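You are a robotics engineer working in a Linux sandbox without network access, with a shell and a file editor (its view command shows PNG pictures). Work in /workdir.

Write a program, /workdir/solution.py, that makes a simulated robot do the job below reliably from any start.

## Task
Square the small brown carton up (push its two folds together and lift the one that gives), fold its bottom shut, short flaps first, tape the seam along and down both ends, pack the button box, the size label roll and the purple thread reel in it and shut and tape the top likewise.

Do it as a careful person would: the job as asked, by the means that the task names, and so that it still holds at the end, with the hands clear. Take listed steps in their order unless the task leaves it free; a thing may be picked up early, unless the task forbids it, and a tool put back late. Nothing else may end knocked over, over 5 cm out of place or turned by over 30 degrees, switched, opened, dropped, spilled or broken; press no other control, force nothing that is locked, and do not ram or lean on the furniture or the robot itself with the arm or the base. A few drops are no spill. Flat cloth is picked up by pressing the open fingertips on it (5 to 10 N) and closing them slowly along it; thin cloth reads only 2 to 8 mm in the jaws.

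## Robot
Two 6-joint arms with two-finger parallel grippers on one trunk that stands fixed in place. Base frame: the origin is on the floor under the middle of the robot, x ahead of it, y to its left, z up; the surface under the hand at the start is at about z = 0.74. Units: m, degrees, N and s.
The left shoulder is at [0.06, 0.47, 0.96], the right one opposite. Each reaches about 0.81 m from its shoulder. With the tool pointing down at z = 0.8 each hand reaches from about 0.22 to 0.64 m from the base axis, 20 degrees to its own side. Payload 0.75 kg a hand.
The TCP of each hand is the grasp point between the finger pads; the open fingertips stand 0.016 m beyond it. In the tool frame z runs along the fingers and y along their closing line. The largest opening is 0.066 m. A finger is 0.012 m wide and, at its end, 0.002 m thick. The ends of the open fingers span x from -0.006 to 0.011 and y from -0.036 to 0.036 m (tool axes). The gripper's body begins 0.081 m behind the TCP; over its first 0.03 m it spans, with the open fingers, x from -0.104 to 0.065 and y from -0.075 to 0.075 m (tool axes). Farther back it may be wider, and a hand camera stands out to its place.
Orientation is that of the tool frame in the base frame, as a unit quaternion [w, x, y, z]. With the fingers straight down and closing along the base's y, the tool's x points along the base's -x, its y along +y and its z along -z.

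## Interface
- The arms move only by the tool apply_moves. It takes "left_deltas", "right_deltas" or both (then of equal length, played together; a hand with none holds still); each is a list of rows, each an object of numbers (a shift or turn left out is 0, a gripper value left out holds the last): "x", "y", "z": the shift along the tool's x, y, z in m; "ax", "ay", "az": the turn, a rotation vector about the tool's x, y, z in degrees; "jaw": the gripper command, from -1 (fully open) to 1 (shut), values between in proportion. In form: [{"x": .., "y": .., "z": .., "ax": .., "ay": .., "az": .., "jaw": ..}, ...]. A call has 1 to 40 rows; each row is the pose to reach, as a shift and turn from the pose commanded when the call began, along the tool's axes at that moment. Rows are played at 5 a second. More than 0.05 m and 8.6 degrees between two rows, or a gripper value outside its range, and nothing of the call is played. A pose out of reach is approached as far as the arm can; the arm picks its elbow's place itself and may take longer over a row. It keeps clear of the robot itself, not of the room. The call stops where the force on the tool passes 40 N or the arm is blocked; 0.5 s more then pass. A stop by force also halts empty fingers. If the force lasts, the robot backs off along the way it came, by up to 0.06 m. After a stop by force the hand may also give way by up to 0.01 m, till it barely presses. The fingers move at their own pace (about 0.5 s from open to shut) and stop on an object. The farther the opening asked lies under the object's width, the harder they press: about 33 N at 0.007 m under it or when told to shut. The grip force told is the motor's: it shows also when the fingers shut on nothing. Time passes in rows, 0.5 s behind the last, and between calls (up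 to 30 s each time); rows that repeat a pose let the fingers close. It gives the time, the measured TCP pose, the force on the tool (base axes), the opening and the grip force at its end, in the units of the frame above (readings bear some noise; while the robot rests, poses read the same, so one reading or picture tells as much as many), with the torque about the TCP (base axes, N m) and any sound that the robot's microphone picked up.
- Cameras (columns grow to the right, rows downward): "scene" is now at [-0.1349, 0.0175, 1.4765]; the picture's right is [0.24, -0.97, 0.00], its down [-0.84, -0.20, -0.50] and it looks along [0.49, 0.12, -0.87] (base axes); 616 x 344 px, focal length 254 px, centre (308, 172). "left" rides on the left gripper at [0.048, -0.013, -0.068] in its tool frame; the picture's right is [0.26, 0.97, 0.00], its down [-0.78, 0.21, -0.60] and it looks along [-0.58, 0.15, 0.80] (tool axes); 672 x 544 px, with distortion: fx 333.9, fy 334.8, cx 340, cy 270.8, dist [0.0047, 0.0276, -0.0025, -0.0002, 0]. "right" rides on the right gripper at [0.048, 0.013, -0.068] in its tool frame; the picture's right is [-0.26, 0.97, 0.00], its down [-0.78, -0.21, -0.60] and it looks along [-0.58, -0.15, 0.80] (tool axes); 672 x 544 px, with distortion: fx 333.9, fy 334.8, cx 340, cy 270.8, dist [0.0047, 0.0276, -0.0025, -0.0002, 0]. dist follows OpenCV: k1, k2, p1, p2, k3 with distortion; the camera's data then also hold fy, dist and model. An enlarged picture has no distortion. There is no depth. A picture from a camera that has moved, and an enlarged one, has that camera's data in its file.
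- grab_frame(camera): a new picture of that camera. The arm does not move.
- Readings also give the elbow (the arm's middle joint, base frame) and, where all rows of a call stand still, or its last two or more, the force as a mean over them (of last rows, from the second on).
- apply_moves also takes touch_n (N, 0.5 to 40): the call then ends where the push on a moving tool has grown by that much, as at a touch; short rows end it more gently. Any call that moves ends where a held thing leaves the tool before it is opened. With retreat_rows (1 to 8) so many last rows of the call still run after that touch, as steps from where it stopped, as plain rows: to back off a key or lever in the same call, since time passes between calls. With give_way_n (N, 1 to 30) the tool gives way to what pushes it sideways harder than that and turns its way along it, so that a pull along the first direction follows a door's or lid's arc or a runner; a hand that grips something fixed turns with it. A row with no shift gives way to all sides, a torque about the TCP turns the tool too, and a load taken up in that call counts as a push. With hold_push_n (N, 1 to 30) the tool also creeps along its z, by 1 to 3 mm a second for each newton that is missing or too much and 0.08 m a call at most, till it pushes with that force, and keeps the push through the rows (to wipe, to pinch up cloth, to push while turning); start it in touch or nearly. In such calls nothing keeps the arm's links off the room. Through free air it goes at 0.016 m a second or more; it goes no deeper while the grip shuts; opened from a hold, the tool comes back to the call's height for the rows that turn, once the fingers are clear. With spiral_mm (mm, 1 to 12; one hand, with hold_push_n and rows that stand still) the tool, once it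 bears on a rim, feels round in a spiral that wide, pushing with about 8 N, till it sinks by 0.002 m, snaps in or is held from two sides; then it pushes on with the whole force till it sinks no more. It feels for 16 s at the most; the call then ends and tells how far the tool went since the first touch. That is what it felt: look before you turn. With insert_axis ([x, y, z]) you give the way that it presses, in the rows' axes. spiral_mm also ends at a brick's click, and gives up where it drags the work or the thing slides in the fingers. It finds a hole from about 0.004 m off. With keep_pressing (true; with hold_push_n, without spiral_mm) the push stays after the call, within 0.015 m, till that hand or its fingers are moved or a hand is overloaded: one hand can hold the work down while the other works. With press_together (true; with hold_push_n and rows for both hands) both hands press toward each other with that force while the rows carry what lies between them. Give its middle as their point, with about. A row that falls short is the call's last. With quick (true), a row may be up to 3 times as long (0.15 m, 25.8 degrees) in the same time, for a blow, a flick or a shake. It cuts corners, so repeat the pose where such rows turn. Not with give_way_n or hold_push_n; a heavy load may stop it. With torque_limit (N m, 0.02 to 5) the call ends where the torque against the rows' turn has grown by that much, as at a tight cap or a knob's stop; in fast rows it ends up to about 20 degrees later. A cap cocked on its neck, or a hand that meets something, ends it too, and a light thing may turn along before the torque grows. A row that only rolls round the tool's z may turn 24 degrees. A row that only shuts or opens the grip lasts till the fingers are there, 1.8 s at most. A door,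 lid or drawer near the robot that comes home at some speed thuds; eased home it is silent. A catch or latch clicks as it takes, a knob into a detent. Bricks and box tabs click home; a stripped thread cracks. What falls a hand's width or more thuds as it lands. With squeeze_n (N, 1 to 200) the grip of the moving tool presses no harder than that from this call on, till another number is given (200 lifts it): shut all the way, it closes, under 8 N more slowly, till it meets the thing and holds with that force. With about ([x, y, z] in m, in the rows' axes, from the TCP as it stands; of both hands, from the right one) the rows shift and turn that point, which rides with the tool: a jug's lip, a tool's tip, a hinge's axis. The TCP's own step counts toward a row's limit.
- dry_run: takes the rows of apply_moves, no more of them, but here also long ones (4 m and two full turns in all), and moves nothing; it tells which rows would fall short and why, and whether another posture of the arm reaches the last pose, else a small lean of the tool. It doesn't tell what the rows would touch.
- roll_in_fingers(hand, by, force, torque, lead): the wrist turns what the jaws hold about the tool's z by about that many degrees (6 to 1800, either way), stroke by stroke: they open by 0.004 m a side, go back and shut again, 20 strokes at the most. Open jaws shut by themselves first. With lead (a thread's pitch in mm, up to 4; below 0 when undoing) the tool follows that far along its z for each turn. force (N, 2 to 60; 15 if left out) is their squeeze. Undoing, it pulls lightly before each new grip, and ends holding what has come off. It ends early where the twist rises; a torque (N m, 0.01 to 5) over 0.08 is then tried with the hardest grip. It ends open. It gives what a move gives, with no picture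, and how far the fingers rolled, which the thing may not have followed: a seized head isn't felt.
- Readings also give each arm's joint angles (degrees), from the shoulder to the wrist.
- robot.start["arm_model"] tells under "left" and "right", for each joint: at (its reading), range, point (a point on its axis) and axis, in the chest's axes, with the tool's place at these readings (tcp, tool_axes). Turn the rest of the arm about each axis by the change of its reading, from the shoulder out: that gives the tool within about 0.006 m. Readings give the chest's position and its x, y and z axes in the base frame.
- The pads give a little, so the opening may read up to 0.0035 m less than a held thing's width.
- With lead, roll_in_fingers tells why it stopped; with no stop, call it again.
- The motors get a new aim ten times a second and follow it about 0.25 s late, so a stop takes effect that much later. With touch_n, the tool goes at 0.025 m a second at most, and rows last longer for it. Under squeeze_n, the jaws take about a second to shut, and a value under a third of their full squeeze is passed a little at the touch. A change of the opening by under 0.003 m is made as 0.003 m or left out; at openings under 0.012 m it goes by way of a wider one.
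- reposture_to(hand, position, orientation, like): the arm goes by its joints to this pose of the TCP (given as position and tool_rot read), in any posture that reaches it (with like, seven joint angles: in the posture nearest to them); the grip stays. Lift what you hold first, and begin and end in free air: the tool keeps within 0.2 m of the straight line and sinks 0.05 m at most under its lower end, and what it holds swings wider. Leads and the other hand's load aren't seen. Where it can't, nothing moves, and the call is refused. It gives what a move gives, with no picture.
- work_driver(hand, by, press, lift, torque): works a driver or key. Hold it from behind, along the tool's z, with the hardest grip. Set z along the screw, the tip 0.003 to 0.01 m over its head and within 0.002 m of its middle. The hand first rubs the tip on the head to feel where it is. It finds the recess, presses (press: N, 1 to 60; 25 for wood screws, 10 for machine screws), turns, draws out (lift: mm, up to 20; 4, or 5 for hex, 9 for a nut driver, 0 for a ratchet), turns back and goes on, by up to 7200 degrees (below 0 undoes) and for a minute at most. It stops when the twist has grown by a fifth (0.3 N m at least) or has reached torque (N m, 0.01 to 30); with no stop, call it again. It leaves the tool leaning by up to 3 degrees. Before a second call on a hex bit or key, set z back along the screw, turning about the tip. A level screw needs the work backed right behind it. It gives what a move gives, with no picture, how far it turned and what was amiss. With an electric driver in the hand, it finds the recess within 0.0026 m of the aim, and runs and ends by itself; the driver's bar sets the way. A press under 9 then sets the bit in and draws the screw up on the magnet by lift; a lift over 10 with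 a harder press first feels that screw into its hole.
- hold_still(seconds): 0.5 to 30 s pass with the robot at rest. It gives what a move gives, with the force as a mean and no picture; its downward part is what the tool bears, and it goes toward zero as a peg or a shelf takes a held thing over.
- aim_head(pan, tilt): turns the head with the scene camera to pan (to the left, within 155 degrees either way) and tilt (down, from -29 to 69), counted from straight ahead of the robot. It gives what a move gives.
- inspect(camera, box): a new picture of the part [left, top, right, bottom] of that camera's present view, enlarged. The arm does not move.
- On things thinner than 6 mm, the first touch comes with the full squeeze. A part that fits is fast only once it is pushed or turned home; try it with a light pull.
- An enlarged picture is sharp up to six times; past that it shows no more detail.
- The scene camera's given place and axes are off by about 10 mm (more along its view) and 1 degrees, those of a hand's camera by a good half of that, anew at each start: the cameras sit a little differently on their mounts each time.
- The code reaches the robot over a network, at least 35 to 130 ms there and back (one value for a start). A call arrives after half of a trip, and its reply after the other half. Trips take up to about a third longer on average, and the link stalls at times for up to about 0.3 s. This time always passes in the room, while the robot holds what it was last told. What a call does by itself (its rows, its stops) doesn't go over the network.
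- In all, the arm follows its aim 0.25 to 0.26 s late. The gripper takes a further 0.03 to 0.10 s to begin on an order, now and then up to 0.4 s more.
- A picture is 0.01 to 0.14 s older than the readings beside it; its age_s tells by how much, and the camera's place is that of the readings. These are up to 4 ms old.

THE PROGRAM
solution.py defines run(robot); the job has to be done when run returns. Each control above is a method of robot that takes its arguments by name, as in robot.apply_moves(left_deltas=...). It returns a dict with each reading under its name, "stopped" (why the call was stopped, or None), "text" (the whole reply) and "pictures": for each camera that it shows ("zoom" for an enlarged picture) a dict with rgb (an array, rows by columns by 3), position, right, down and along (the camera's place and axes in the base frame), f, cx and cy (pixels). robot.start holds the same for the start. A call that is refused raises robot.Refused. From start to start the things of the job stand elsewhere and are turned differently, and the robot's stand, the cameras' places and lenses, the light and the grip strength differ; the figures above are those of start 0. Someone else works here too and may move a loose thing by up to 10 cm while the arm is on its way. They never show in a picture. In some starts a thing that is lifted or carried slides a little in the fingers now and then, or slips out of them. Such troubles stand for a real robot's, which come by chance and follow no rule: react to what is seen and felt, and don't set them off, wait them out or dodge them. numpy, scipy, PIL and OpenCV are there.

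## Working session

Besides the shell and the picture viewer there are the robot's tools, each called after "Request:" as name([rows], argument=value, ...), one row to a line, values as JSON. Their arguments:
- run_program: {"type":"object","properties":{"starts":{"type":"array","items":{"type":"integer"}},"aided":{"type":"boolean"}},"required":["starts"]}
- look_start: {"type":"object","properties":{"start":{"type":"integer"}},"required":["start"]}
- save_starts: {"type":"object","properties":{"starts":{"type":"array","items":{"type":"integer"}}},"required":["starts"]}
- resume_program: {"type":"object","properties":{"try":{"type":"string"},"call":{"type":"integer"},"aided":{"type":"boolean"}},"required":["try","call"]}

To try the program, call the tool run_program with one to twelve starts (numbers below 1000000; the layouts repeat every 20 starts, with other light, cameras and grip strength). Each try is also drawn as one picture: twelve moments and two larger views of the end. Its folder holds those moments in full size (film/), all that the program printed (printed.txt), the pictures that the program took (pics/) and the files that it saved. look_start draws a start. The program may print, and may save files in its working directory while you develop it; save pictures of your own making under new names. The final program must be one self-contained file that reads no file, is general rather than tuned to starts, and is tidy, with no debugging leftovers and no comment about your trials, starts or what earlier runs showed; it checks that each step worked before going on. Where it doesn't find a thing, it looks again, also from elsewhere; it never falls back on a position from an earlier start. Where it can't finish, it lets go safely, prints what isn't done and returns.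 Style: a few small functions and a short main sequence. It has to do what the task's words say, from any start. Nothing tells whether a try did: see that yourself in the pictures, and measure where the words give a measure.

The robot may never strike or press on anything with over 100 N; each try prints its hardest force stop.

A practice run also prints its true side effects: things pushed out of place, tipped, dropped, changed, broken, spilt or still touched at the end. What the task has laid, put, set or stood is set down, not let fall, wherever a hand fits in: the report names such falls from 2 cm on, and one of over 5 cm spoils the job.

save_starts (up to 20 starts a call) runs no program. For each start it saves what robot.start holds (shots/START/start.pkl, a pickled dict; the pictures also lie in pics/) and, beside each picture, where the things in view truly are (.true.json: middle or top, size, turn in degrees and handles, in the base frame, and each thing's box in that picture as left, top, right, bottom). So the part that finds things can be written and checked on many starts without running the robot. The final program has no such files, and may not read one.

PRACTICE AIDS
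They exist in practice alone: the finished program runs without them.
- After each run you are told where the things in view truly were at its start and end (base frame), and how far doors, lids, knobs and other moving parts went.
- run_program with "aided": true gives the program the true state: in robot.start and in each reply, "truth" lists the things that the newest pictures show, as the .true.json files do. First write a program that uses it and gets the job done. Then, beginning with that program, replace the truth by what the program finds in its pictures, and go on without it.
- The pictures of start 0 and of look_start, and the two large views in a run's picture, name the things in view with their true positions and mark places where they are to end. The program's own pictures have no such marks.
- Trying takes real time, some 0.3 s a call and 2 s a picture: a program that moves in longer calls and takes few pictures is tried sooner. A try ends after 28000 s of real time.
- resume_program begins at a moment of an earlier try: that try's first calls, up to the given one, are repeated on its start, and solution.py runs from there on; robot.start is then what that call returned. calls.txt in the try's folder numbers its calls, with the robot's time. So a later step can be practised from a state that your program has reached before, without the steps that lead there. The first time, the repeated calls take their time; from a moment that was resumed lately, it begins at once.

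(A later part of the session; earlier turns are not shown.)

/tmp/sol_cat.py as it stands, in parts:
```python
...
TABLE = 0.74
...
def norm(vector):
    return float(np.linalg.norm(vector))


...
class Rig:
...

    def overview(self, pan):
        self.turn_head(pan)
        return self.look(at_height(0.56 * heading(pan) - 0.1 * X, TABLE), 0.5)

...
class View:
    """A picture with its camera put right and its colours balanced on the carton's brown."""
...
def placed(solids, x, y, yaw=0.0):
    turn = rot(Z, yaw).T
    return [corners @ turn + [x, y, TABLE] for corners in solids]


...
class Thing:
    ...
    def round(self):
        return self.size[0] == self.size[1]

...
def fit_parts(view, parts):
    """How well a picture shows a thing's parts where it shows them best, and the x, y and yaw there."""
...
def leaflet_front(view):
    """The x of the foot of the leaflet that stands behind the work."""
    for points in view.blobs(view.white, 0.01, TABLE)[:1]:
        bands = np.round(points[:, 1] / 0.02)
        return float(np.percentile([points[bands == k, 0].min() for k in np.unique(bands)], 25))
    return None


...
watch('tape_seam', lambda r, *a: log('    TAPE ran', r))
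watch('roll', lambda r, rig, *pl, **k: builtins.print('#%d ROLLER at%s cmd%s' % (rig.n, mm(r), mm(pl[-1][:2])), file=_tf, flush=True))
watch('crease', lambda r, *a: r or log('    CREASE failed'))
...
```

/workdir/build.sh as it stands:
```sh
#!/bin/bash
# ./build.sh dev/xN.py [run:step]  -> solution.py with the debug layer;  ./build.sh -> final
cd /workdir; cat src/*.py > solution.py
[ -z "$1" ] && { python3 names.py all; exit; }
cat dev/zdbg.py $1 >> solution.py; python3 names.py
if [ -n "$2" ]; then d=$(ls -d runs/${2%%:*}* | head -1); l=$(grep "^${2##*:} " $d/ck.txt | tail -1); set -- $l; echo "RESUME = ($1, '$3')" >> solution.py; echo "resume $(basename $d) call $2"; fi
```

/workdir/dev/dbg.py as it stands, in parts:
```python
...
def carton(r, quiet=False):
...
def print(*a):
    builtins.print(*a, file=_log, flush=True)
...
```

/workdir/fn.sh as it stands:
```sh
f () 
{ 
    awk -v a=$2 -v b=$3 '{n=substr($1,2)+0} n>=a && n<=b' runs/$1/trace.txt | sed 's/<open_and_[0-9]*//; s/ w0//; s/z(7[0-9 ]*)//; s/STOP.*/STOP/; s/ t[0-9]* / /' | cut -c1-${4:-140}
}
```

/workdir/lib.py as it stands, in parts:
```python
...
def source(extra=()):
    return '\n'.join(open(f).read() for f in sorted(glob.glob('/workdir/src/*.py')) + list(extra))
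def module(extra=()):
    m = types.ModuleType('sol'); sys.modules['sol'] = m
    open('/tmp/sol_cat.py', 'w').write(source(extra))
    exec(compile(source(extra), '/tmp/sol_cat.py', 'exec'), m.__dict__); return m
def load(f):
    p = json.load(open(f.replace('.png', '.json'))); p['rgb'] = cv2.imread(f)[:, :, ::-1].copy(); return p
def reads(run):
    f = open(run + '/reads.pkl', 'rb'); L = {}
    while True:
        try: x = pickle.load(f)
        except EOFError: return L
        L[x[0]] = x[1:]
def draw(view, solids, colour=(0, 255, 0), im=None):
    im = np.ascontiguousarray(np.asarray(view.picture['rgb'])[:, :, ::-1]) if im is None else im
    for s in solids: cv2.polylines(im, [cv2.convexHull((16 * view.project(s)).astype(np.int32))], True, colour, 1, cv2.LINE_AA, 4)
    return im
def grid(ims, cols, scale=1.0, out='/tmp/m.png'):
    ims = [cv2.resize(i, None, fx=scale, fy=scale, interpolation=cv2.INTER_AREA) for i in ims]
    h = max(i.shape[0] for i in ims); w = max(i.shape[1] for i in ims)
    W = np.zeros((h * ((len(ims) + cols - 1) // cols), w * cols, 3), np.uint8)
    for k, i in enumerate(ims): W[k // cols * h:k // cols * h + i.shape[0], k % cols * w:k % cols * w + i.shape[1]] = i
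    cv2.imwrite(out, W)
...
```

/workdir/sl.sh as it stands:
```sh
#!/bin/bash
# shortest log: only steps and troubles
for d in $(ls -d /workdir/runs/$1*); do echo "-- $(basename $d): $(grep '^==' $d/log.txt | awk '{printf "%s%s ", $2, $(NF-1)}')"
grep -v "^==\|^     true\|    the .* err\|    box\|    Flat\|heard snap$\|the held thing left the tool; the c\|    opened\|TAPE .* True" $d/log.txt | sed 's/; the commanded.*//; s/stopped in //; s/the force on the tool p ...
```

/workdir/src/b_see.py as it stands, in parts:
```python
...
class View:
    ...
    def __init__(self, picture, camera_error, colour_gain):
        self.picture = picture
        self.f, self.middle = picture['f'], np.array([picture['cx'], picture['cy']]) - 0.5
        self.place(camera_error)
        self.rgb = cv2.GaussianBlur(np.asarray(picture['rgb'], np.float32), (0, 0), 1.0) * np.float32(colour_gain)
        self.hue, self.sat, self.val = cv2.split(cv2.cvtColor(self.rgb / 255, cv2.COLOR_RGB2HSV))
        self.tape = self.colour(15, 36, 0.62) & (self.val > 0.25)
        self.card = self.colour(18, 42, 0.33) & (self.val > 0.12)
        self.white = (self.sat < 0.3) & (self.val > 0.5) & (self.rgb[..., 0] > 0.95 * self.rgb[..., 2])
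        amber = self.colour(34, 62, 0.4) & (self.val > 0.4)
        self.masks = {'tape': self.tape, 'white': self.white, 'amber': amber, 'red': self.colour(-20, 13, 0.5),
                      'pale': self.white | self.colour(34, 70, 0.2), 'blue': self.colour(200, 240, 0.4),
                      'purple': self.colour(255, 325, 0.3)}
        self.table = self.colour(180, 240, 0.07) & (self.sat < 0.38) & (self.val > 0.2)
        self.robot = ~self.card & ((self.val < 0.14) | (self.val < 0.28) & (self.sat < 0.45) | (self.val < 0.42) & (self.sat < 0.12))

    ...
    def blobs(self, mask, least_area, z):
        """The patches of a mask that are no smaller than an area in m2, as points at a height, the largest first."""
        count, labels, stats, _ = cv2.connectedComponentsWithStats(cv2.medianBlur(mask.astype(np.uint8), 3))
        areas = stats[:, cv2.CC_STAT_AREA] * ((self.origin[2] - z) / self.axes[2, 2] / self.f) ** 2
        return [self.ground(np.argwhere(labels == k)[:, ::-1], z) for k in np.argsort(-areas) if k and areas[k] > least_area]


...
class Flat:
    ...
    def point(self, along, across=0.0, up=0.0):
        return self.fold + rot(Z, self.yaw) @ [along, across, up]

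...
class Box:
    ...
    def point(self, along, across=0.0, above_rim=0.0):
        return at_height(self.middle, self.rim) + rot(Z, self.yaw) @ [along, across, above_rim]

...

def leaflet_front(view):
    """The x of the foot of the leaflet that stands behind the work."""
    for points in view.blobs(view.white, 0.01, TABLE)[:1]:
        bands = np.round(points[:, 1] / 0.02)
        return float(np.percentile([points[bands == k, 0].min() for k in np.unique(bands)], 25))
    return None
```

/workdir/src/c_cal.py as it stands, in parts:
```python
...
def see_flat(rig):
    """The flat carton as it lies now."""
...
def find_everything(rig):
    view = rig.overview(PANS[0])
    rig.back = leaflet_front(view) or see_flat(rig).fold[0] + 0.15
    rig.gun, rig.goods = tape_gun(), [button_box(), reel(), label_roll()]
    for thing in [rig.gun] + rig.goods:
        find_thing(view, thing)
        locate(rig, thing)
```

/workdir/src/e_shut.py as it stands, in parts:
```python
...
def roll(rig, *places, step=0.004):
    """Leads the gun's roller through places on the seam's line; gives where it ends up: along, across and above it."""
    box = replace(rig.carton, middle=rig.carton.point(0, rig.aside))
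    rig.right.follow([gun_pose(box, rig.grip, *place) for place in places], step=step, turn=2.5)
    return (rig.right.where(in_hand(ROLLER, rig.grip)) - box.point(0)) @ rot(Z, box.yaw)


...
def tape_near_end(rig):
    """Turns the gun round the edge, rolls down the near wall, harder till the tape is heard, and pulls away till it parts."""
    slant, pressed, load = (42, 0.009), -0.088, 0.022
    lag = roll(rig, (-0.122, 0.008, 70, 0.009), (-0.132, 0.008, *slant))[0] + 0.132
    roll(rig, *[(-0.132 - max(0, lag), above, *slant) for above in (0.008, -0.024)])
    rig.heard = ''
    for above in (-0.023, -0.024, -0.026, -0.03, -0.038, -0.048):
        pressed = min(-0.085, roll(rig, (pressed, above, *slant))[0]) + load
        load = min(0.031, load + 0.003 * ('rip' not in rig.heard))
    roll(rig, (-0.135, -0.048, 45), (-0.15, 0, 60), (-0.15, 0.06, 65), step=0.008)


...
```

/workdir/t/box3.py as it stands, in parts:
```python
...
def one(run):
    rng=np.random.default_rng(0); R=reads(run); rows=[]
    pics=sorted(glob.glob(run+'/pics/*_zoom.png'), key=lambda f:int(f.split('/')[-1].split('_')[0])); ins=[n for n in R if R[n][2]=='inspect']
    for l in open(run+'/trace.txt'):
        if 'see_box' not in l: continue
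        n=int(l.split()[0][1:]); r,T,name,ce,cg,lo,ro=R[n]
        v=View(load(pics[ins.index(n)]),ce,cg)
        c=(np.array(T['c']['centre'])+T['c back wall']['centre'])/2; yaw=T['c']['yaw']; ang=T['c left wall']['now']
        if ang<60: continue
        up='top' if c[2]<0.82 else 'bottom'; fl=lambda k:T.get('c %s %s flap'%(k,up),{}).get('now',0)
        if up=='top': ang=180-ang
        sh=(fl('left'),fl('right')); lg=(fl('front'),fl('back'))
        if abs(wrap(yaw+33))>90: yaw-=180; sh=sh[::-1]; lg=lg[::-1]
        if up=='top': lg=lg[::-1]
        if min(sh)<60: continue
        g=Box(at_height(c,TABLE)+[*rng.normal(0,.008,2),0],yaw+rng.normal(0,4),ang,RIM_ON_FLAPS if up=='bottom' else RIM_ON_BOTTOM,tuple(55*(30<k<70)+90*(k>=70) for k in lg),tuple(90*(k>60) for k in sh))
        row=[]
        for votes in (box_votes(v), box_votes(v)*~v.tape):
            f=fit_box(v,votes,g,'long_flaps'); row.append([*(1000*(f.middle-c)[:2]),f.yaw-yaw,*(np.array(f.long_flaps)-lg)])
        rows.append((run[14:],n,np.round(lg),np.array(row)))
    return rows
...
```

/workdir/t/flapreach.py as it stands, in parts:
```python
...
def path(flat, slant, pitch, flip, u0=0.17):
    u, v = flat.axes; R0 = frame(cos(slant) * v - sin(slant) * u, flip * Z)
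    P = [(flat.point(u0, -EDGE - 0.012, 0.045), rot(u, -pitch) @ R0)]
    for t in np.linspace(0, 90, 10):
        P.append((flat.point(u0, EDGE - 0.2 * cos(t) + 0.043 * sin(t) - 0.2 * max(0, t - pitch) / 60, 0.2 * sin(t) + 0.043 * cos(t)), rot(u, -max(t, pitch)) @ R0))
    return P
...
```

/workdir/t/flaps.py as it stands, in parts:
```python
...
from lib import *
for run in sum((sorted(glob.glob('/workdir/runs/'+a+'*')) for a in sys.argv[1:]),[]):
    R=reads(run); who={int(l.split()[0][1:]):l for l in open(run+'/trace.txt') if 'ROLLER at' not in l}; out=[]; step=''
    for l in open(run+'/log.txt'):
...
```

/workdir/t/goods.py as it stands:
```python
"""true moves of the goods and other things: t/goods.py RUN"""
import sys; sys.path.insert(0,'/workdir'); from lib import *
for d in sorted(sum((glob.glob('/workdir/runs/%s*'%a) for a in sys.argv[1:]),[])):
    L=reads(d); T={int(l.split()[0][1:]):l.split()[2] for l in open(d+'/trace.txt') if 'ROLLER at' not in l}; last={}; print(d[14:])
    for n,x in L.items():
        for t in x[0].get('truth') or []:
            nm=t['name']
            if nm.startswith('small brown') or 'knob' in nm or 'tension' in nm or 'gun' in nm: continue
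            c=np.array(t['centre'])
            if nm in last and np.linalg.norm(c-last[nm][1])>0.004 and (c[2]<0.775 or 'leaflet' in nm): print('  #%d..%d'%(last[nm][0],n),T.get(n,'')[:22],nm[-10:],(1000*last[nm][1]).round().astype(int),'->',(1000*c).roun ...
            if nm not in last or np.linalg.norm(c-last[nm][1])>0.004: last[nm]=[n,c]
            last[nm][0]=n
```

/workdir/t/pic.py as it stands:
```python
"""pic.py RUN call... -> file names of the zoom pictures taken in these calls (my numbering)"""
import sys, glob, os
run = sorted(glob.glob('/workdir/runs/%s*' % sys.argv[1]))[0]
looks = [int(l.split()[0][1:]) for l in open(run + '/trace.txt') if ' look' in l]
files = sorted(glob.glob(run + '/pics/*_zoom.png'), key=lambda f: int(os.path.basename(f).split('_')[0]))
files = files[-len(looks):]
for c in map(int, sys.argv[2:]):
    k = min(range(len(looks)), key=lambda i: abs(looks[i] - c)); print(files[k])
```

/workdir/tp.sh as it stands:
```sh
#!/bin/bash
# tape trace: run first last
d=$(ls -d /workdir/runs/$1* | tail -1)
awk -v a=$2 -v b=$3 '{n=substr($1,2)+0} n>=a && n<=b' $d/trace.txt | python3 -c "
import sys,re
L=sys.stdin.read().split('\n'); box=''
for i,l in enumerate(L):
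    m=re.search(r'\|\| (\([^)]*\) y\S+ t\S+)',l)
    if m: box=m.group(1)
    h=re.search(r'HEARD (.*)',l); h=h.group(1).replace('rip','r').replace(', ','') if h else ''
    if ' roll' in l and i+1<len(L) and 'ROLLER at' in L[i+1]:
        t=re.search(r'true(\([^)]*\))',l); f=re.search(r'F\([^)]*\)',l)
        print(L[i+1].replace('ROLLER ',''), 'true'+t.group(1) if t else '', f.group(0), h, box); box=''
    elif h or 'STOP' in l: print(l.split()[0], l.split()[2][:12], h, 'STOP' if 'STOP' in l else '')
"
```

```bash
cd /workdir && cat > t/back.py <<'EOF'
import sys,re; sys.path.insert(0,'/workdir')
from lib import *
S=module(); globals().update(vars(S)); ims=[]
for run in sum((sorted(glob.glob('/workdir/runs/'+a+'*')) for a in sys.argv[1:]),[]):
    try: R=reads(run); L=[l for l in open(run+'/trace.txt') if 'look' in l and 'overview' in l]
    except Exception: continue
    pics=sorted(glob.glob(run+'/pics/*_zoom.png'), key=lambda f:int(f.split('/')[-1].split('_')[0])); ins=[n for n in R if R[n][2]=='inspect']
    L=[l for l in L if int(l.split()[0][1:])>30]
    if not L: continue
    n=int(L[0].split()[0][1:]); r,T,name,ce,cg,lo,ro=R[n]
    v=View(load(pics[ins.index(n)]),ce,cg); true=T.get('carton leaflet',{}).get('centre')
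    b=leaflet_front(v); print(run[14:], b and round(b,3), true, b and true and round(true[0]-b,3))
    if b is None or true and abs(true[0]-b-0.075)>0.02:
        im=draw(v,[]); im2=im.copy(); im2[v.white]=(0,0,255); ims+=[im,im2]
if ims: grid(ims[:8],2)
EOF
python3 t/back.py 082 087 089 091 092
```

```text
082_start33 0.562 [0.646, -0.253, 0.873] 0.084
087_start42 0.548 [0.641, -0.063, 0.873] 0.093
087_start45 0.553 [0.646, -0.159, 0.873] 0.093
089_start1 0.507 [0.61, -0.165, 0.873] 0.103
089_start12 0.593 None None
089_start13 0.547 [0.636, -0.26, 0.873] 0.089
089_start2 0.545 [0.641, -0.063, 0.873] 0.096
089_start5 0.541 [0.636, -0.16, 0.873] 0.095
089_start7 0.592 [0.686, -0.01, 0.873] 0.094
091_start10 0.539 [0.636, -0.16, 0.873] 0.097
091_start12 0.592 None None
091_start13 0.546 [0.636, -0.26, 0.873] 0.09
091_start6 0.646 None None
091_start7 0.592 [0.686, -0.01, 0.873] 0.094
091_start9 0.554 [0.654, -0.058, 0.873] 0.1
092_start31 0.639 [0.736, -0.06, 0.873] 0.097
092_start32 0.313 None None
092_start34 0.564 [0.656, -0.216, 0.873] 0.092
092_start35 0.526 [0.621, -0.12, 0.873] 0.095
092_start36 0.543 [0.638, -0.153, 0.873] 0.095
092_start38 0.577 [0.681, -0.073, 0.873] 0.104
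092_start39 0.643 [0.736, -0.06, 0.873] 0.093
092_start73 0.255 [0.636, -0.26, 0.873] 0.381
```

View /tmp/m.png

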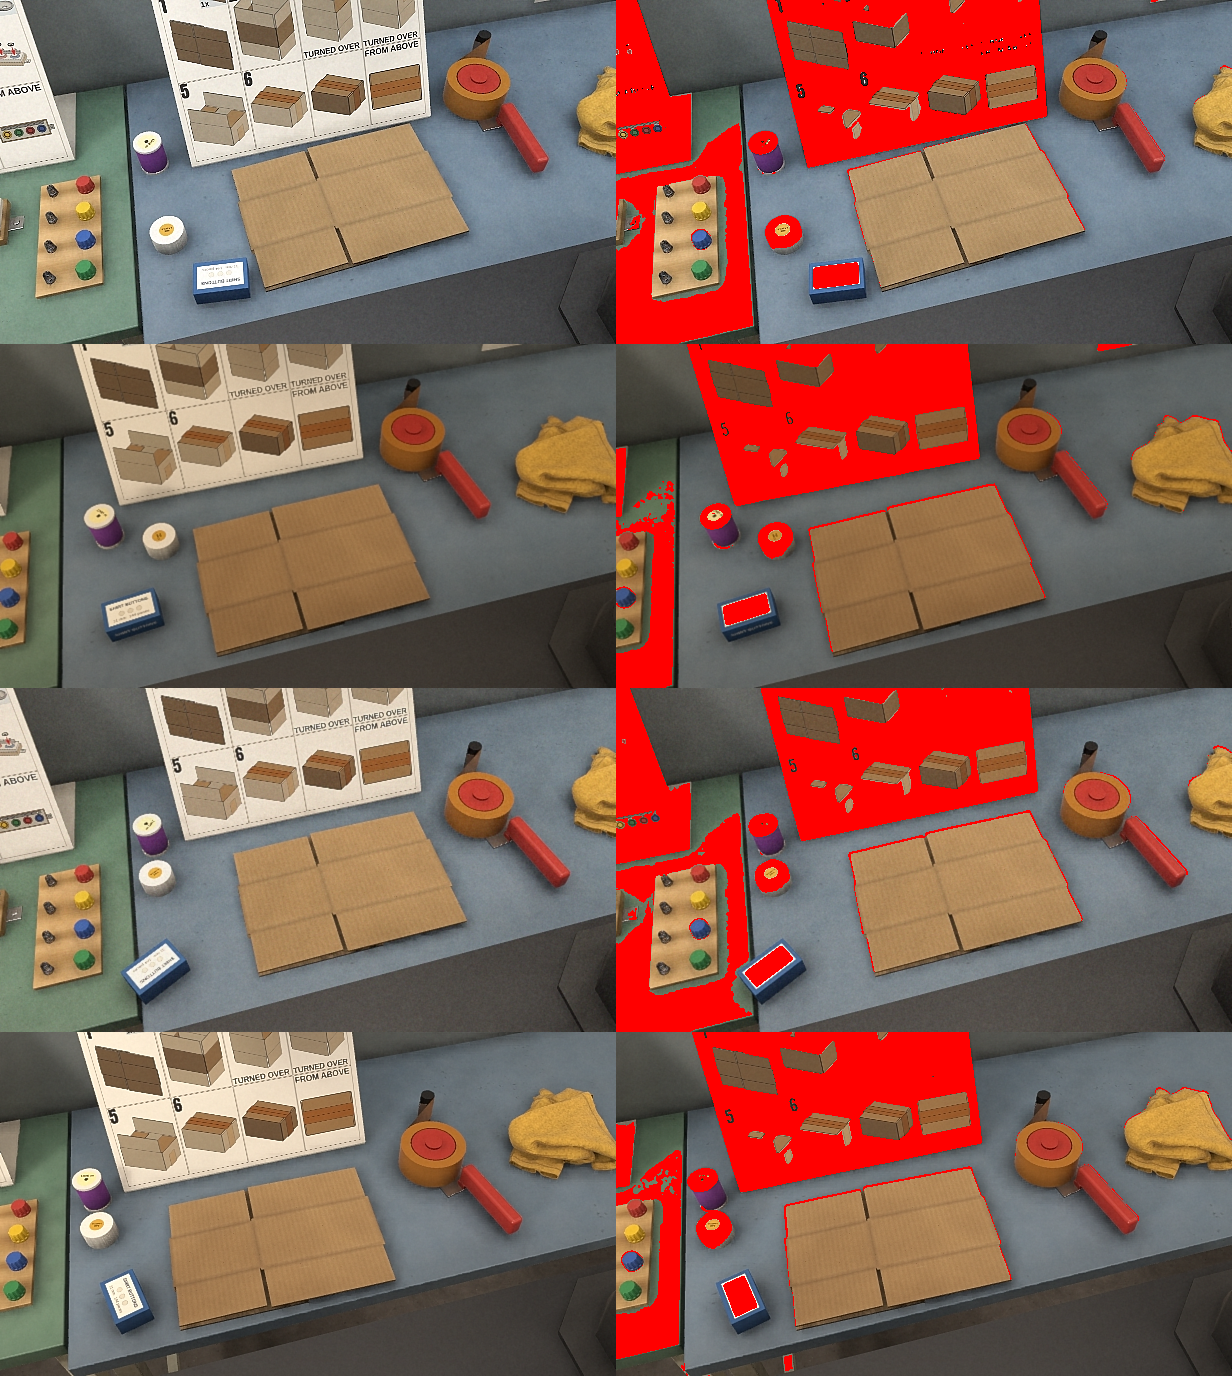

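```bash
cd /workdir && python3 - <<'EOF'
def sub(f, a, b):
    s = open(f).read(); assert s.count(a) == 1, (f, a, s.count(a)); open(f, 'w').write(s.replace(a, b))
B = 'src/b_see.py'
sub(B, "(self.rgb[..., 0] > 0.95 * self.rgb[..., 2])", "(self.rgb[..., 0] > np.maximum(0.9 * self.rgb[..., 1], 0.95 * self.rgb[..., 2]))")
s = open(B).read(); i = s.index('def leaflet_front')
s = s[:i] + '''def leaflet_front(view, carton):
    """The x of the foot of the leaflet that stands behind the carton's middle, or else a safe guess."""
    for points in view.blobs(cv2.morphologyEx(np.uint8(view.white), cv2.MORPH_OPEN, np.ones((4, 4))), 0.01, TABLE):
        bands = np.round(points[:, 1] / 0.02)
        front = float(np.percentile([points[bands == k, 0].min() for k in np.unique(bands)], 25))
        if front > carton[0] + 0.08 and abs(points[:, 1].mean() - carton[1]) < 0.25:
            return front
    return carton[0] + 0.17
'''
open(B, 'w').write(s)
sub('src/c_cal.py', "rig.back = leaflet_front(view) or see_flat(rig).fold[0] + 0.15", "rig.back = leaflet_front(view, see_flat(rig).point(0.16))")
sub('t/back.py', "b=leaflet_front(v)", "b=leaflet_front(v,(np.array(T['c']['centre'])+T['c back wall']['centre'])/2)")
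sub('t/back.py', "true[0]-b-0.075)>0.02", "true[0]-b-0.095)>0.012")
EOF
python3 t/back.py 082 087 089 091 092 | awk '{printf "%s %s %s | ", $1, $2, $NF}'; echo; grep -n "leaflet_front" fake2.py; grep -v "the .* err\|box #" runs/092_start31/log.txt | tail -32 | cut -c1-150; python3 t/near.py 092
```

```text
082_start33 0.559 0.087 | 087_start42 0.546 0.095 | 087_start45 0.551 0.095 | 089_start1 0.504 0.106 | 089_start12 0.59 None | 089_start13 0.545 0.091 | 089_start2 0.543 0.098 | 089_start5 0.539 0.097 | 089_start7 0.59 0.096 | 091_start10 0.536 0.1 | 091_start12 0.589 None | 091_start13 0.543 0.093 | 091_start6 0.643 None | 091_start7 0.59 0.096 | 091_start9 0.551 0.103 | 092_start31 0.636 0.1 | 092_start32 0.59 None | 092_start34 0.562 0.094 | 092_start35 0.523 0.098 | 092_start36 0.54 0.098 | 092_start38 0.575 0.106 | 092_start39 0.64 0.096 | 092_start73 0.544 0.092 | 
  #919 heard snap, rip
  #939 heard snap
    TAPE ran True
    GRIP True -6 -13
    TAPE shows False
    GRIP True 4 -13
  #995 heard snap, rip
  #1016 heard snap
    TAPE ran True
    GRIP True -8 -12
    TAPE shows False
    MOVED the tape gun
  #1061 DROPPED the tape gun is not where it was
  #1062 SHORT right hand out of reach, approached as far as the arm can: row 3 (row 3: the arm can't take that pose from this posture; short by 0.005 
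    GRIP True 4 -13
  #1097 heard snap, rip
  #1117 heard snap
    TAPE ran True
    GRIP True -8 -12
    TAPE shows False
    MOVED the tape gun
  #1164 DROPPED the tape gun is not where it was
    GRIP True 6 -14
  #1206 heard snap, rip
  #1225 heard snap
    TAPE ran True
    GRIP True -4 -13
    TAPE shows False
    MOVED the tape gun
  #1272 DROPPED the tape gun is not where it was
FAILED Failed('the tape would not hold') tape:1469 < run_steps:1719
     true (452 -56 790) yaw -29.0 tilt 90 z [0.742, 0.838];babof=90.0 batf=88.2 baw=91.5 fbof=90.0 ftf=90.3 lbof=89.6 ltf=90.0 lw=88.5 rbof=89.6 rtf=9
092_start31 F #252 -132>-133[-144 -9 6] -132>-132[-142 -9 -24] -88>-99[-114 -9 -33] -77>-94[-113 -8 -35] -69>-90[-113 -8 -39]s -62>-82[-113 -7 -44] -54>-82[-114 -9 -51] -54>-82[-114 -7 -60] -
092_start31 F #329 -132>-133[-143 5 8] -132>-131[-141 2 -23] -88>-99[-113 5 -29] -77>-94[-113 4 -32] -69>-89[-113 2 -38]s -61>-80[-114 1 -42] -54>-80[-112 2 -49] -54>-79[-114 2 -57] -
092_start31 T #480 -132>-132[-150 -16 8] -132>-132[-149 -18 -23] -88>-98[-115 -10 -26] -76>-90[-116 -11 -31] -65>-83[-115 -12 -36]rs -57>-75[-115 -12 -41] -57>-75[-114 -13 -47] -57>-74[-114 -13 -56]
092_start31 F #858 -132>-130[-144 -2 7] -134>-130[-145 -4 -23] -88>-99[-115 0 -26] -77>-92[-115 0 -33] -67>-88[-113 2 -36]s -60>-88[-113 5 -41] -57>-87[-113 5 -46] -56>-86[-113 6 -53] -
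092_start31 F #934 -132>-128[-144 3 7] -136>-132[-148 4 -25] -88>-99[-114 4 -27] -77>-91[-113 6 -34] -66>-88[-116 8 -37]s -60>-87[-115 9 -41] -56>-78[-114 7 -46] -54>-78[-114 8 -56] -
092_start31 F #1012 -132>-130[-142 -11 6] -134>-132[-145 -9 -24] -88>-99[-115 -10 -29] -77>-91[-113 -6 -35]s -66>-88[-113 -5 -39] -60>-88[-113 -4 -42] -57>-86[-114 -2 -47] -55>-74[-113 -4 -57] -
092_start31 F #1113 -132>-125[-138 -4 8] -139>-133[-146 -4 -22] -88>-97[-114 -5 -30] -75>-91[-114 -5 -35]s -66>-87[-114 -2 -39] -59>-78[-114 -4 -39] -54>-77[-114 -1 -47] -54>-77[-115 -1 -57] -
092_start31 F #1221 -132>-130[-140 3 7] -134>-134[-146 4 -25] -88>-99[-115 5 -28] -77>-91[-115 10 -37]s -66>-89[-113 11 -39] -61>-85[-114 13 -42] -54>-75[-113 11 -48] -54>-75[-113 11 -58] -
092_start34 T #261 -132>-130[-133 -1 1] -134>-132[-134 2 -29] -88>-104[-113 1 -33]r -82>-99[-111 1 -35] -77>-96[-111 1 -38]r -74>-95[-110 0 -42]s -73>-93[-112 3 -50] -71>-93[-113 2 -60]
092_start34 T #555 -132>-125[-131 3 2] -139>-134[-139 6 -28] -88>-103[-113 5 -31]r -81>-100[-113 6 -33] -78>-97[-114 5 -37]s -75>-96[-113 6 -40] -74>-95[-113 7 -48] -73>-95[-112 7 -59]
092_start35 T #282 -132>-127[-121 1 5] -137>-132[-126 5 -23] -88>-105[-113 -4 -35]r -83>-104[-112 -5 -34] -82>-104[-112 -4 -36] -82>-103[-113 -2 -41]s -81>-102[-113 -2 -49] -80>-102[-113 -4 -57]
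092_start35 T #569 -132>-125[-122 -3 7] -139>-133[-129 -2 -23] -88>-105[-112 1 -32]r -83>-104[-113 2 -33] -82>-103[-112 3 -35] -81>-101[-113 3 -40]r -79>-101[-114 3 -47]s -79>-100[-113 3 -57]
092_start36 T #297 -132>-129[-128 -8 4] -135>-131[-130 -7 -27] -88>-106[-113 -8 -33]r -84>-104[-113 -8 -33] -82>-103[-113 -8 -37] -81>-101[-112 -7 -43]r -79>-100[-111 -7 -48] -78>-99[-112 -6 -60]
092_start36 T #677 -132>-125[-123 1 3] -139>-133[-130 2 -28] -88>-101[-113 0 -29]r -79>-91[-113 -1 -30] -69>-82[-112 0 -29] -63>-81[-113 -1 -34] -63>-77[-113 -1 -46]r -63>-77[-113 3 -55]sr
092_start38 T #297 -132>-129[-142 5 7] -135>-134[-147 6 -24] -88>-100[-114 4 -27] -78>-95[-114 5 -31] -70>-87[-112 4 -32]r -59>-76[-112 6 -38]r -57>-76[-111 8 -44] -57>-75[-112 9 -52]
092_start38 T #594 -132>-128[-143 -1 10] -136>-133[-145 0 -19] -88>-99[-114 -1 -23] -77>-95[-114 2 -26]r -70>-90[-114 2 -30] -65>-80[-112 3 -35] -60>-80[-112 3 -41]r -60>-79[-110 4 -49]sr
092_start39 T #263 -132>-129[-139 -9 4] -135>-134[-144 -8 -28] -88>-102[-114 -6 -29] -80>-98[-113 -8 -33]r -73>-95[-113 -8 -37]r -70>-93[-113 -10 -39]s -68>-91[-114 -8 -47] -66>-91[-113 -9 -57]
092_start39 T #623 -132>-128[-143 -3 3] -136>-132[-149 -6 -28] -88>-98[-114 -6 -31] -76>-93[-113 -5 -33]r -68>-90[-112 -1 -39]r -65>-89[-114 -1 -42]s -64>-89[-114 1 -48] -64>-89[-113 3 -57]
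```

```bash
cd /workdir && python3 - <<'EOF'
def sub(f, a, b):
    s = open(f).read(); assert s.count(a) == 1, (f, a, s.count(a)); open(f, 'w').write(s.replace(a, b))
E = 'src/e_shut.py'
sub(E, "slant, pressed, load = (42, 0.009), -0.088, 0.022", "slant, pressed, load = (39, 0.009), -0.082, 0.025")
sub(E, "for above in (0.008, -0.024)])", "for above in (0.008, -0.018)])")
sub(E, "for above in (-0.023, -0.024, -0.026, -0.03, -0.038, -0.048):", "for above in (-0.017, -0.018, -0.021, -0.028, -0.037, -0.048):")
sub(E, "min(-0.085, roll(rig, (pressed, above, *slant))[0])", "min(-0.08, roll(rig, (pressed, above, *slant))[0])")
EOF
cat dev/x3.py; ./build.sh dev/x3.py 092_start31:13; . ./fn.sh; f 092_start31 1050 1064 170 | grep -v ROLLER; python3 t/pic.py 092_start31 1061
```

```text
def look(rig):
    snap(half=0.22)
TEST = [s for _, s in STEPS] + [look]
def run(robot): run_steps(robot, TEST[:RESUME[0] + 1])
resume 092_start31 call 812
#1050 go1120<carry1125 |L (414 -61 793) e(6 9 1) F(-15 25 12) w66 |R (487 -241 792) e(16 -29 1) F(13 -13 -4) w66 || (489 -94 790) y-35 t90  babof=90 batf=89 fbof=90 ftf=9
#1051 go1120<carry1126 |L (384 -32 793) e(9 8 5) F(-12 23 15) w66 |R (468 -207 799) e(23 -28 10) F(-5 -17 18) w66 || (460 -60 792) y-31 t89  babof=90 batf=89 fbof=90 ftf=
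#1052 go1120<carry1127 |L (356 4 790) e(0 0 2) F(6 -8 -6) w66 |R (463 -210 804) e(-1 14 15) F(-8 3 16) w66 || (451 -54 790) y-31 t90  babof=90 batf=89 fbof=90 ftf=90 lbof
#1053 park355<carry1128 |L (357 4 931) e(1 -1 3) F(0 0 -5) w66 |R (467 -225 930) e(3 -1 2) F(3 1 -4) w66
#1054 travel350<park356 |L (293 273 1049) e(-4 2 -1) F(5 -3 3) w66 |R (330 -500 1049) e(-3 0 -2) F(6 -2 3) w66
#1055 travel350<park356 |L (266 360 1060) e(-4 0 0) F(4 -4 3) w66 |R (268 -538 1058) e(-2 2 -2) F(5 -2 4) w66
#1056 look396<see_box854
#1057 travel350<take_gun1303 |R (460 -665 1008) e(-1 -2 -7) F(2 0 3) w66
#1058 travel350<take_gun1303 |R (489 -382 820) e(-5 0 -6) F(2 0 3) w66
#1059 take_gun1304<tape1464 |R (489 -382 791) e(-4 -1 -5) F(-6 1 4) w66
#1060 settle338<take_gun1305 |R (494 -383 796) e(0 -1 0) F(-2 0 -7) w66
#1061 look396<has_moved830
#1062 park355<withdraw370 |R (496 -380 877) e(3 1 -59) F(0 3 -3) w66
#1063 travel350<park356 |R (314 -656 1024) e(-5 4 5) F(1 1 -5) w66
#1064 travel350<park356 |R (268 -535 1065) e(-2 5 5) F(1 2 -5) w66
/workdir/runs/092_start31/pics/1128_zoom.png
```

Request:
resume_program(try="092_start31", call=812, aided=true)

```text
start 31: the program ran to its end; ended at 2122 s after 78 calls; force stops 0; side effects: none; picture: runs/093_start31/film.png
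truly, at the start (base frame, m): small brown carton middle [0.477, -0.015, 0.742], turned -90.0 degrees; button box middle [0.45, 0.182, 0.756], turned -127.0 degrees; small brown carton inside top [0.435, -0.015, 0.808], turned -90.0 degrees; size label roll middle [0.542, 0.146, 0.755], turned 175.0 degrees; purple thread reel middle [0.683, 0.195, 0.769], turned 120.0 degrees; small brown carton back bottom flap middle [0.396, -0.145, 0.75], turned to 0.0 degrees (shut 90.0, open 0.0); small brown carton back wall middle [0.477, -0.145, 0.75], turned to 178.0 degrees (shut 90.0, open 0.0); small brown carton front bottom flap middle [0.396, -0.015, 0.742], turned to 0.0 degrees (shut 90.0, open 0.0); small brown carton back top flap middle [0.558, -0.145, 0.75], turned to 0.0 degrees (shut 90.0, open 0.0); small brown carton left bottom flap middle [0.4, 0.015, 0.748], turned to 0.0 degrees (shut 90.0, open 0.0); small brown carton left wall middle [0.477, 0.015, 0.748], turned to 2.0 degrees (shut 90.0, open 0.0); red tape gun middle [0.526, -0.356, 0.769], turned 10.0 degrees; small brown carton front top flap middle [0.558, -0.015, 0.742], turned to 0.0 degrees (shut 90.0, open 0.0); small brown carton left top flap middle [0.554, 0.015, 0.748], turned to 0.0 degrees (shut 90.0, open 0.0); green thumb knob middle [0.449, 0.31, 0.757], turned -90.0 degrees; tension spring middle [0.449, 0.36, 0.757], turned -90.0 degrees
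truly, at the end (base frame, m): small brown carton middle [0.447, -0.056, 0.79], turned -33.0 degrees; button box middle [0.39, -0.075, 0.763], turned -123.0 degrees; small brown carton inside top [0.41, -0.111, 0.748], turned -33.0 degrees; size label roll middle [0.463, -0.098, 0.762], turned 163.0 degrees; purple thread reel middle [0.402, -0.137, 0.772], turned -98.0 degrees; tension spring middle [0.449, 0.36, 0.757], turned -90.0 degrees; green thumb knob middle [0.449, 0.31, 0.757], turned -90.0 degrees; tension spring middle [0.501, 0.36, 0.757], turned -90.0 degrees; blue thumb knob middle [0.501, 0.31, 0.757], turned -90.0 degrees; yellow t-shirt middle [0.536, -0.607, 0.763], its own corners (two of the hem, then the upper outer ends) [[0.447, -0.627, 0.742], [0.517, -0.686, 0.755], [0.591, -0.695, 0.751], [0.501, -0.506, 0.741]], the middle of its top edge [0.643, -0.64, 0.754], 24% lying open; eyelet bar middle [0.462, 0.54, 0.75], turned -88.0 degrees; spring peg board middle [0.527, 0.335, 0.747], turned -90.0 degrees; tension spring middle [0.553, 0.36, 0.757], turned -90.0 degrees; yellow thumb knob middle [0.553, 0.31, 0.757], turned -90.0 degrees
truly, parts that move: small brown carton back bottom flap turns from 90 (shut) to 0 (open) degrees: 0 at the start, -3.5 to 90.4 on the way, 90 at the end; small brown carton back wall turns from 90 (shut) to 0 (open) degrees: 178 at the start, 46.9 to 178 on the way, 92 at the end; small brown carton front bottom flap turns from 90 (shut) to 0 (open) degrees: 0 at the start, -1.4 to 90.4 on the way, 90 at the end; small brown carton back top flap turns from 90 (shut) to 0 (open) degrees: 0 at the start, -1.4 to 90.4 on the way, 89.3 at the end; small brown carton left bottom flap turns from 90 (shut) to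 0 (open) degrees: 0 at the start, -1.1 to 142.8 on the way, 89.6 at the end; small brown carton left wall turns from 90 (shut) to 0 (open) degrees: 2 at the start, 2 to 133.1 on the way, 88 at the end; small brown carton front top flap turns from 90 (shut) to 0 (open) degrees: 0 at the start, -2.7 to 90.4 on the way, 90.4 at the end; small brown carton left top flap turns from 90 (shut) to 0 (open) degrees: 0 at the start, -0.5 to 142.6 on the way, 90 at the end
```

```bash
cd /workdir && cat > t/moved.py <<'EOF'
import sys,re; sys.path.insert(0,'/workdir')
from lib import *
S=module(); globals().update(vars(S)); ims=[]
N={'gun':(tape_gun,'red tape gun'),'box':(button_box,'button box'),'label':(label_roll,'size label roll'),'reel':(reel,'purple thread reel')}
for run in sum((sorted(glob.glob('/workdir/runs/'+a+'*')) for a in sys.argv[1:]),[]):
    R=reads(run); pics=sorted(glob.glob(run+'/pics/*_zoom.png'), key=lambda f:int(f.split('/')[-1].split('_')[0])); ins=[n for n in R if R[n][2]=='inspect']
    TR=[l for l in open(run+'/trace.txt') if 'ROLLER at' not in l]; out=[]
    for i,l in enumerate(TR):
        if 'has_moved' not in l: continue
        n=int(l.split()[0][1:]); r,T,name,ce,cg,lo,ro=R[n]; v=View(load(pics[ins.index(n)]),ce,cg)
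        hand=np.array([int(x) for x in re.findall(r'\|[LR] \(([^)]*)\)',TR[i-1])[0].split()])/1000
        key='gun' if 'take_gun' in TR[i-1] else min(('box','label','reel'),key=lambda k:np.linalg.norm((np.array(T[N[k][1]]['centre'])-hand)[:2]))
        t=N[key][0](); tt=T[N[key][1]]; c=np.array(tt['handles'][0] if key=='gun' else tt['centre'])
        f=fit_parts(v,t.parts); err=1000*(np.array(f[1:3])-c[:2])
        out.append('%s %.2f(%d %d)'%(key[0],f[0],*err))
        if f[0]>=0.45 and norm(err)>13: ims.append(draw(v,placed([p[0] for p in t.parts],*f[1:]))[50:300,158:458]); out[-1]+='!'
    print(run[14:],' '.join(out))
if ims: grid(ims[:8],4)
EOF
python3 t/moved.py 091 092
```

```text
091_start10 g 0.62(-1 -6) b 0.51(2 -3) l 0.73(1 -5) l 0.61(2 -3) r 0.91(0 -6) r 0.88(2 -2) g 0.62(-2 -5)
091_start12 r 0.91(10 0) l 0.77(9 1)
091_start13 r 0.87(2 3) l 0.76(4 2) g 0.62(13 -2)! g 0.65(13 0)! g 0.64(14 -1)!
091_start6 g 0.64(3 3) r 0.80(3 0) b 0.77(3 0) b 0.79(4 0) b 0.75(3 0) l 0.71(4 0) l 0.64(4 0) g 0.69(3 2)
091_start7 g 0.61(3 -2) g 0.61(2 1) g 0.63(3 0) g 0.58(1 2) b 0.71(1 2) b 0.82(1 1) r 0.94(1 1) r 0.71(1 1) l 0.70(1 1) l 0.64(1 1)
091_start9 g 0.69(-4 -3) b 0.80(0 -4) b 0.80(-1 -3) r 0.92(-2 -7) r 0.90(0 -3) l 0.80(0 -5) l 0.39(0 -2) l 0.61(0 -3) g 0.68(-4 -3)
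092_start31 g 0.70(0 -3) g 0.65(0 -3) g 0.65(0 -2) g 0.64(0 -3) b 0.84(2 0) b 0.80(2 0) b 0.75(1 -1) l 0.77(1 -2) l 0.58(2 0) r 0.93(0 -3) r 0.79(1 0) g 0.63(0 -3) g 0.62(0 -3) g 0.64(0 -2) g 0.68(0 -2) g 0.61(0 -2) g 0.84(0 -1) g 0.66(0 -3) g 0.80(0 -2)
092_start32 l 0.48(9 2)
092_start34 g 0.70(8 0) b 0.77(1 1) r 0.91(3 2) l 0.65(2 2) l 0.62(2 2) l 0.71(1 2) g 0.68(8 0)
092_start35 g 0.68(3 1) b 0.59(0 2) l 0.50(1 2) r 0.91(0 3) r 0.87(0 2) g 0.68(4 -1)
092_start36 g 0.62(0 0) g 0.61(0 1) r 0.71(1 -2) l 0.44(1 -3) b 0.75(2 -2) b 0.61(1 -1) b 0.78(1 -2) g 0.63(0 0) g 0.64(0 -1)
092_start38 g 0.62(-1 3) b 0.53(0 -1) l 0.51(-3 0) r 0.89(-3 -2) r 0.79(-1 -1) g 0.60(-3 7)
092_start39 g 0.71(4 0) b 0.85(4 0) b 0.75(3 0) r 0.93(4 0) r 0.91(4 0) l 0.80(4 0) l 0.58(4 1) g 0.62(4 -1)
092_start73 l 0.54(3 2) r 0.88(2 3)
```

```bash
cd /workdir && python3 t/near.py 093; ./sl.sh 093; for r in 092_start31 092_start34 091_start9; do grep -B5 -A5 MOVED runs/$r/log.txt | grep "the .*err\|MOVED"; echo; done
```

```text
093_start31 T #860 -132>-130[-144 -2 8] -134>-132[-145 0 -19] -82>-96[-115 -2 -26]r -71>-89[-114 1 -33] -64>-88[-112 1 -34] -63>-88[-114 2 -38] -63>-88[-113 3 -46]r -63>-88[-113 3 -58]sr
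-- 093_start31: 13#812 end#889 
    GRIP True 5 -13
  #842 heard snap, rip
  #868 heard snap, rip
    GRIP True -8 -12
    the button box (452 181) 233 err (2 -1)
    the thread reel (683 191) 298 err (0 -4)
    the label roll (543 143) 339 err (1 -3)
    MOVED the button box
    the button box (391 141) 235 err (2 -1)
    the button box (391 141) 235 err (2 -1)
    the thread reel (683 191) 298 err (0 -4)
    the tape gun (436 -390) 8 err (1 -2)
    MOVED the tape gun
    the tape gun (442 -376) 4 err (0 -3)
    the tape gun (436 -388) 7 err (-1 -2)
    MOVED the tape gun
    the tape gun (449 -350) -0 err (1 -2)
    the tape gun (438 -389) 9 err (0 -3)
    the tape gun (438 -389) 7 err (0 -3)
    MOVED the tape gun
    the tape gun (452 -355) 2 err (0 -2)
    the tape gun (438 -389) 9 err (0 -2)

    the thread reel (455 -18) 274 err (2 2)
    the label roll (460 56) 348 err (2 2)
    the label roll (460 57) 269 err (2 3)
    MOVED the label roll
    the label roll (400 7) 199 err (2 3)
    the label roll (318 55) 219 err (0 2)

    the label roll (475 184) -43 err (-1 -5)
    the label roll (292 88) 75 err (-1 -3)
    the label roll (292 88) -47 err (-1 -3)
    MOVED the label roll
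    the label roll (292 88) -51 err (-1 -3)
```

```bash
cd /workdir; . ./fn.sh; f 092_start38 76 86 150; echo; f 092_start36 412 424 150; python3 t/goods.py 092_start36 | grep -v "fold_\|crease\|roll1\|bend\|hold_\|let_up" | head -20;  ./tp.sh 092_start36 556 610 | cut -c1-120; ./tp.sh 092_start31 370 420 | cut -c1-120
```

```text
#76 feel236<lift_fold962 |R (371 -290 779) e(-1 0 0) F(-4 -1 5) w66
#77 feel236<lift_fold962 |R (370 -290 775) e(-1 0 0) F(-4 -1 6) w66
#78 feel236<lift_fold962 |R (370 -290 771) e(-2 0 -1) F(-4 0 6) w66
#79 feel236<lift_fold962 |R (370 -291 768) e(-2 0 0) F(-4 -1 7) w66
#80 feel236<lift_fold962 |R (370 -290 767) e(-1 0 2) F(-7 -4 14) w65
#81 feel236<lift_fold962 |R (370 -291 766) e(-1 0 5) F(-9 -8 21) w64
#82 feel236<lift_fold962 |R (370 -291 767) e(-2 0 9) F(-3 -2 4) w65 STOP
#83 feel239<lift_fold962 |R (370 -291 767) e(0 0 0) F(-1 -3 -1) w65
#84 feel236<pin_ledge945 |L (320 -91 746) e(-2 1 -7) F(-3 7 3)
#85 feel236<pin_ledge945 |L (320 -90 743) e(-2 1 -6) F(-2 7 5)
#86 feel236<pin_ledge945 |L (320 -90 740) e(-2 2 -6) F(-2 8 7)

#412 settle338<pick_up1507 |L (291 134 814) e(-3 1 -2) F(-6 7 2) w66
#413 settle338<pick_up1507 |L (294 133 816) e(0 0 0) F(-8 7 1) w66
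#414 look396<has_moved830
#415 pick_up1508<set_aside1556 |L (295 134 758) e(1 0 2) F(1 -1 4) w66
#416 grip255<take260 |L (294 134 757) e(0 1 1) F(2 -3 4) w47
#417 pick_up1511<set_aside1556 |L (294 135 805) e(0 2 -1) F(-1 0 -7) w47
#418 set_aside1557<pack1611 |L (294 134 840) e(0 1 -1) F(0 1 -6) w48
#419 travel350<set_aside1558 |L (295 134 842) e(-5 38 -1) F(2 -2 1) STOP
#420 grip255<withdraw368 |L (294 134 841) e(0 0 0) F(4 -5 -3) w66
#421 park355<withdraw370 |L (293 137 981) e(-2 3 0) F(-1 1 -5) w66
#422 travel350<park356 |L (269 361 1062) e(-1 1 2) F(4 -2 4) w66
#423 park360<withdraw370
#424 look396<locate817
092_start36
  #59..60 drag910<drag_into924 on leaflet [ 638 -153  873] -> [ 643 -152  873] tilt 0
  #91..92 pin_ledge950<lift_fold on leaflet [ 643 -152  873] -> [ 647 -153  873] tilt 0
  #365..366 grip255<take260 hread reel [397  42 769] -> [393  42 769] tilt 0
  #376..377 grip255<set_down1524 hread reel [ 343 -170  782] -> [ 341 -173  774] tilt 5
  #401..402 lower246<set_down1521 label roll [ 397 -123  827] -> [ 398 -121  772] tilt 11
  #402..403 grip255<set_down1524 label roll [ 398 -121  772] -> [ 399 -123  762] tilt 0
  #418..419 travel350<set_aside155 button box [292 133 780] -> [275 115 756] tilt 0
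  #443..444 lower246<set_down1521 button box [284  34 815] -> [283  36 758] tilt 3
  #459..460 grip255<take260 button box [283  36 758] -> [279  36 756] tilt 0
  #469..470 grip255<set_down1524 button box [329 -97 778] -> [328 -94 763] tilt 0
  #625..626 go1120<carry1125 button box [354 -38 763] -> [365 -41 763] tilt 0
  #625..626 go1120<carry1125 label roll [415 -91 762] -> [428 -92 762] tilt 0
  #625..626 go1120<carry1125 hread reel [ 343 -118  772] -> [ 356 -121  772] tilt 0
  #626..627 go1120<carry1126 button box [365 -41 763] -> [341 -99 763] tilt 0
  #626..627 go1120<carry1126 label roll [428 -92 762] -> [ 416 -130  762] tilt 0
  #626..627 go1120<carry1126 hread reel [ 356 -121  772] -> [ 355 -179  772] tilt 0
  #627..628 go1120<carry1127 button box [341 -99 763] -> [331 -92 763] tilt 0
  #627..628 go1120<carry1127 label roll [ 416 -130  762] -> [ 405 -123  762] tilt 0
  #627..628 go1120<carry1127 hread reel [ 355 -179  772] -> [ 344 -172  772] tilt 0
#570 at(129 0 -65) cmd(130 -55) true(112 1 -87) F(2 0 3)  (308 -194 790) y150 t90
#573 at(110 2 -57) cmd(88 -55) true(110 15 -86) F(16 0 -4) r 
#574 at(109 2 -52) cmd(87 -49) true(109 18 -81) F(6 -2 -10)  
#575 at(108 3 -48) cmd(86 -45) true(110 19 -78) F(7 -2 -11)  
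#576 at(107 2 -34) cmd(85 -30) true(111 21 -65) F(6 -2 -11)  
#577 at(107 2 -12) cmd(84 -8) true(109 21 -42) F(6 -3 -11)  (308 -195 790) y150 t90
#578 at(136 -165 55) cmd(135 50) true(137 -146 27) F(10 1 -4) snap 
#580 at(132 6 -54) cmd(130 -55) true(125 22 -83) F(0 0 0)  
#582 at(111 2 -55) cmd(88 -55) true(110 21 -86) F(15 1 -4)  
#583 at(106 2 -53) cmd(84 -49) true(109 22 -84) F(15 2 -9)  
#584 at(103 2 -48) cmd(79 -45) true(110 19 -82) F(15 1 -9)  
#585 at(100 1 -34) cmd(76 -30) true(109 20 -67) F(6 -3 -12)  
#586 at(97 1 -13) cmd(73 -8) true(110 21 -47) F(6 -3 -12)  
#587 at(134 -167 55) cmd(135 50) true(136 -145 24) F(9 1 -1)  
#589 at(129 8 -55) cmd(130 -55) true(121 29 -85) F(0 0 2)  
#594 at(114 2 -54) cmd(88 -55) true(111 24 -86) F(14 0 -4)  
#595 at(109 1 -52) cmd(83 -49) true(109 23 -85) F(15 0 -8)  
#596 at(103 0 -49) cmd(78 -45) true(110 24 -84) F(15 0 -8)  
#597 at(100 1 -33) cmd(72 -30) true(110 24 -69) F(8 -1 -11)  
#598 at(97 1 -12) cmd(69 -8) true(108 25 -48) F(6 -3 -12)  
#599 at(137 -168 53) cmd(135 50) true(139 -142 21) F(10 2 -3)  
#383 at(126 -3 -75) cmd(130 -55) true(116 -10 -66) F(18 5 -3)  (463 -74 854) y146 t90
#386 at(112 0 -59) cmd(88 -55) true(112 -9 -54) F(19 2 -2)  
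#387 at(109 -2 -53) cmd(89 -49) true(110 -10 -49) F(3 -3 -10)  
#388 at(109 0 -49) cmd(86 -45) true(112 -10 -46) F(13 0 -5)  
#389 at(107 -1 -37) cmd(86 -30) true(111 -11 -34) F(6 -2 -11) r 
#390 at(107 -1 -16) cmd(84 -8) true(109 -9 -12) F(5 -4 -10)  
#391 at(136 -167 54) cmd(135 50) true(127 -178 60) F(11 2 0) snap 
#393 at(132 5 -62) cmd(130 -55) true(122 -4 -56) F(19 4 -3)  (463 -74 854) y146 t90
#396 at(109 1 -54) cmd(88 -55) true(112 -9 -52) F(19 1 -2)  
#397 at(105 0 -51) cmd(82 -49) true(109 -10 -50) F(19 2 -4)  
#398 at(101 0 -48) cmd(78 -45) true(111 -8 -48) F(19 2 -3)  
#399 at(99 -1 -31) cmd(74 -30) true(112 -12 -33) F(6 -4 -12)  
#400 at(99 0 -11) cmd(72 -8) true(110 -12 -12) F(5 -4 -10)  
#401 at(134 -165 59) cmd(135 50) true(127 -178 62) F(12 2 0)  (463 -74 854) y146 t90
#403 at(128 8 -56) cmd(130 -55) true(120 -3 -52) F(18 4 -2)  
#407 at(114 -1 -57) cmd(88 -55) true(110 -12 -54) F(19 2 -3)  
#408 at(110 -1 -51) cmd(83 -49) true(110 -13 -50) F(17 1 -4)  
#409 at(106 -2 -48) cmd(79 -45) true(111 -14 -50) F(11 0 -7)  
#410 at(102 0 -34) cmd(75 -30) true(111 -13 -37) F(5 -4 -10)  
#411 at(99 -1 -13) cmd(71 -8) true(111 -11 -17) F(6 -2 -10)  
#412 at(138 -167 57) cmd(135 50) true(132 -180 57) F(10 2 1)  
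```

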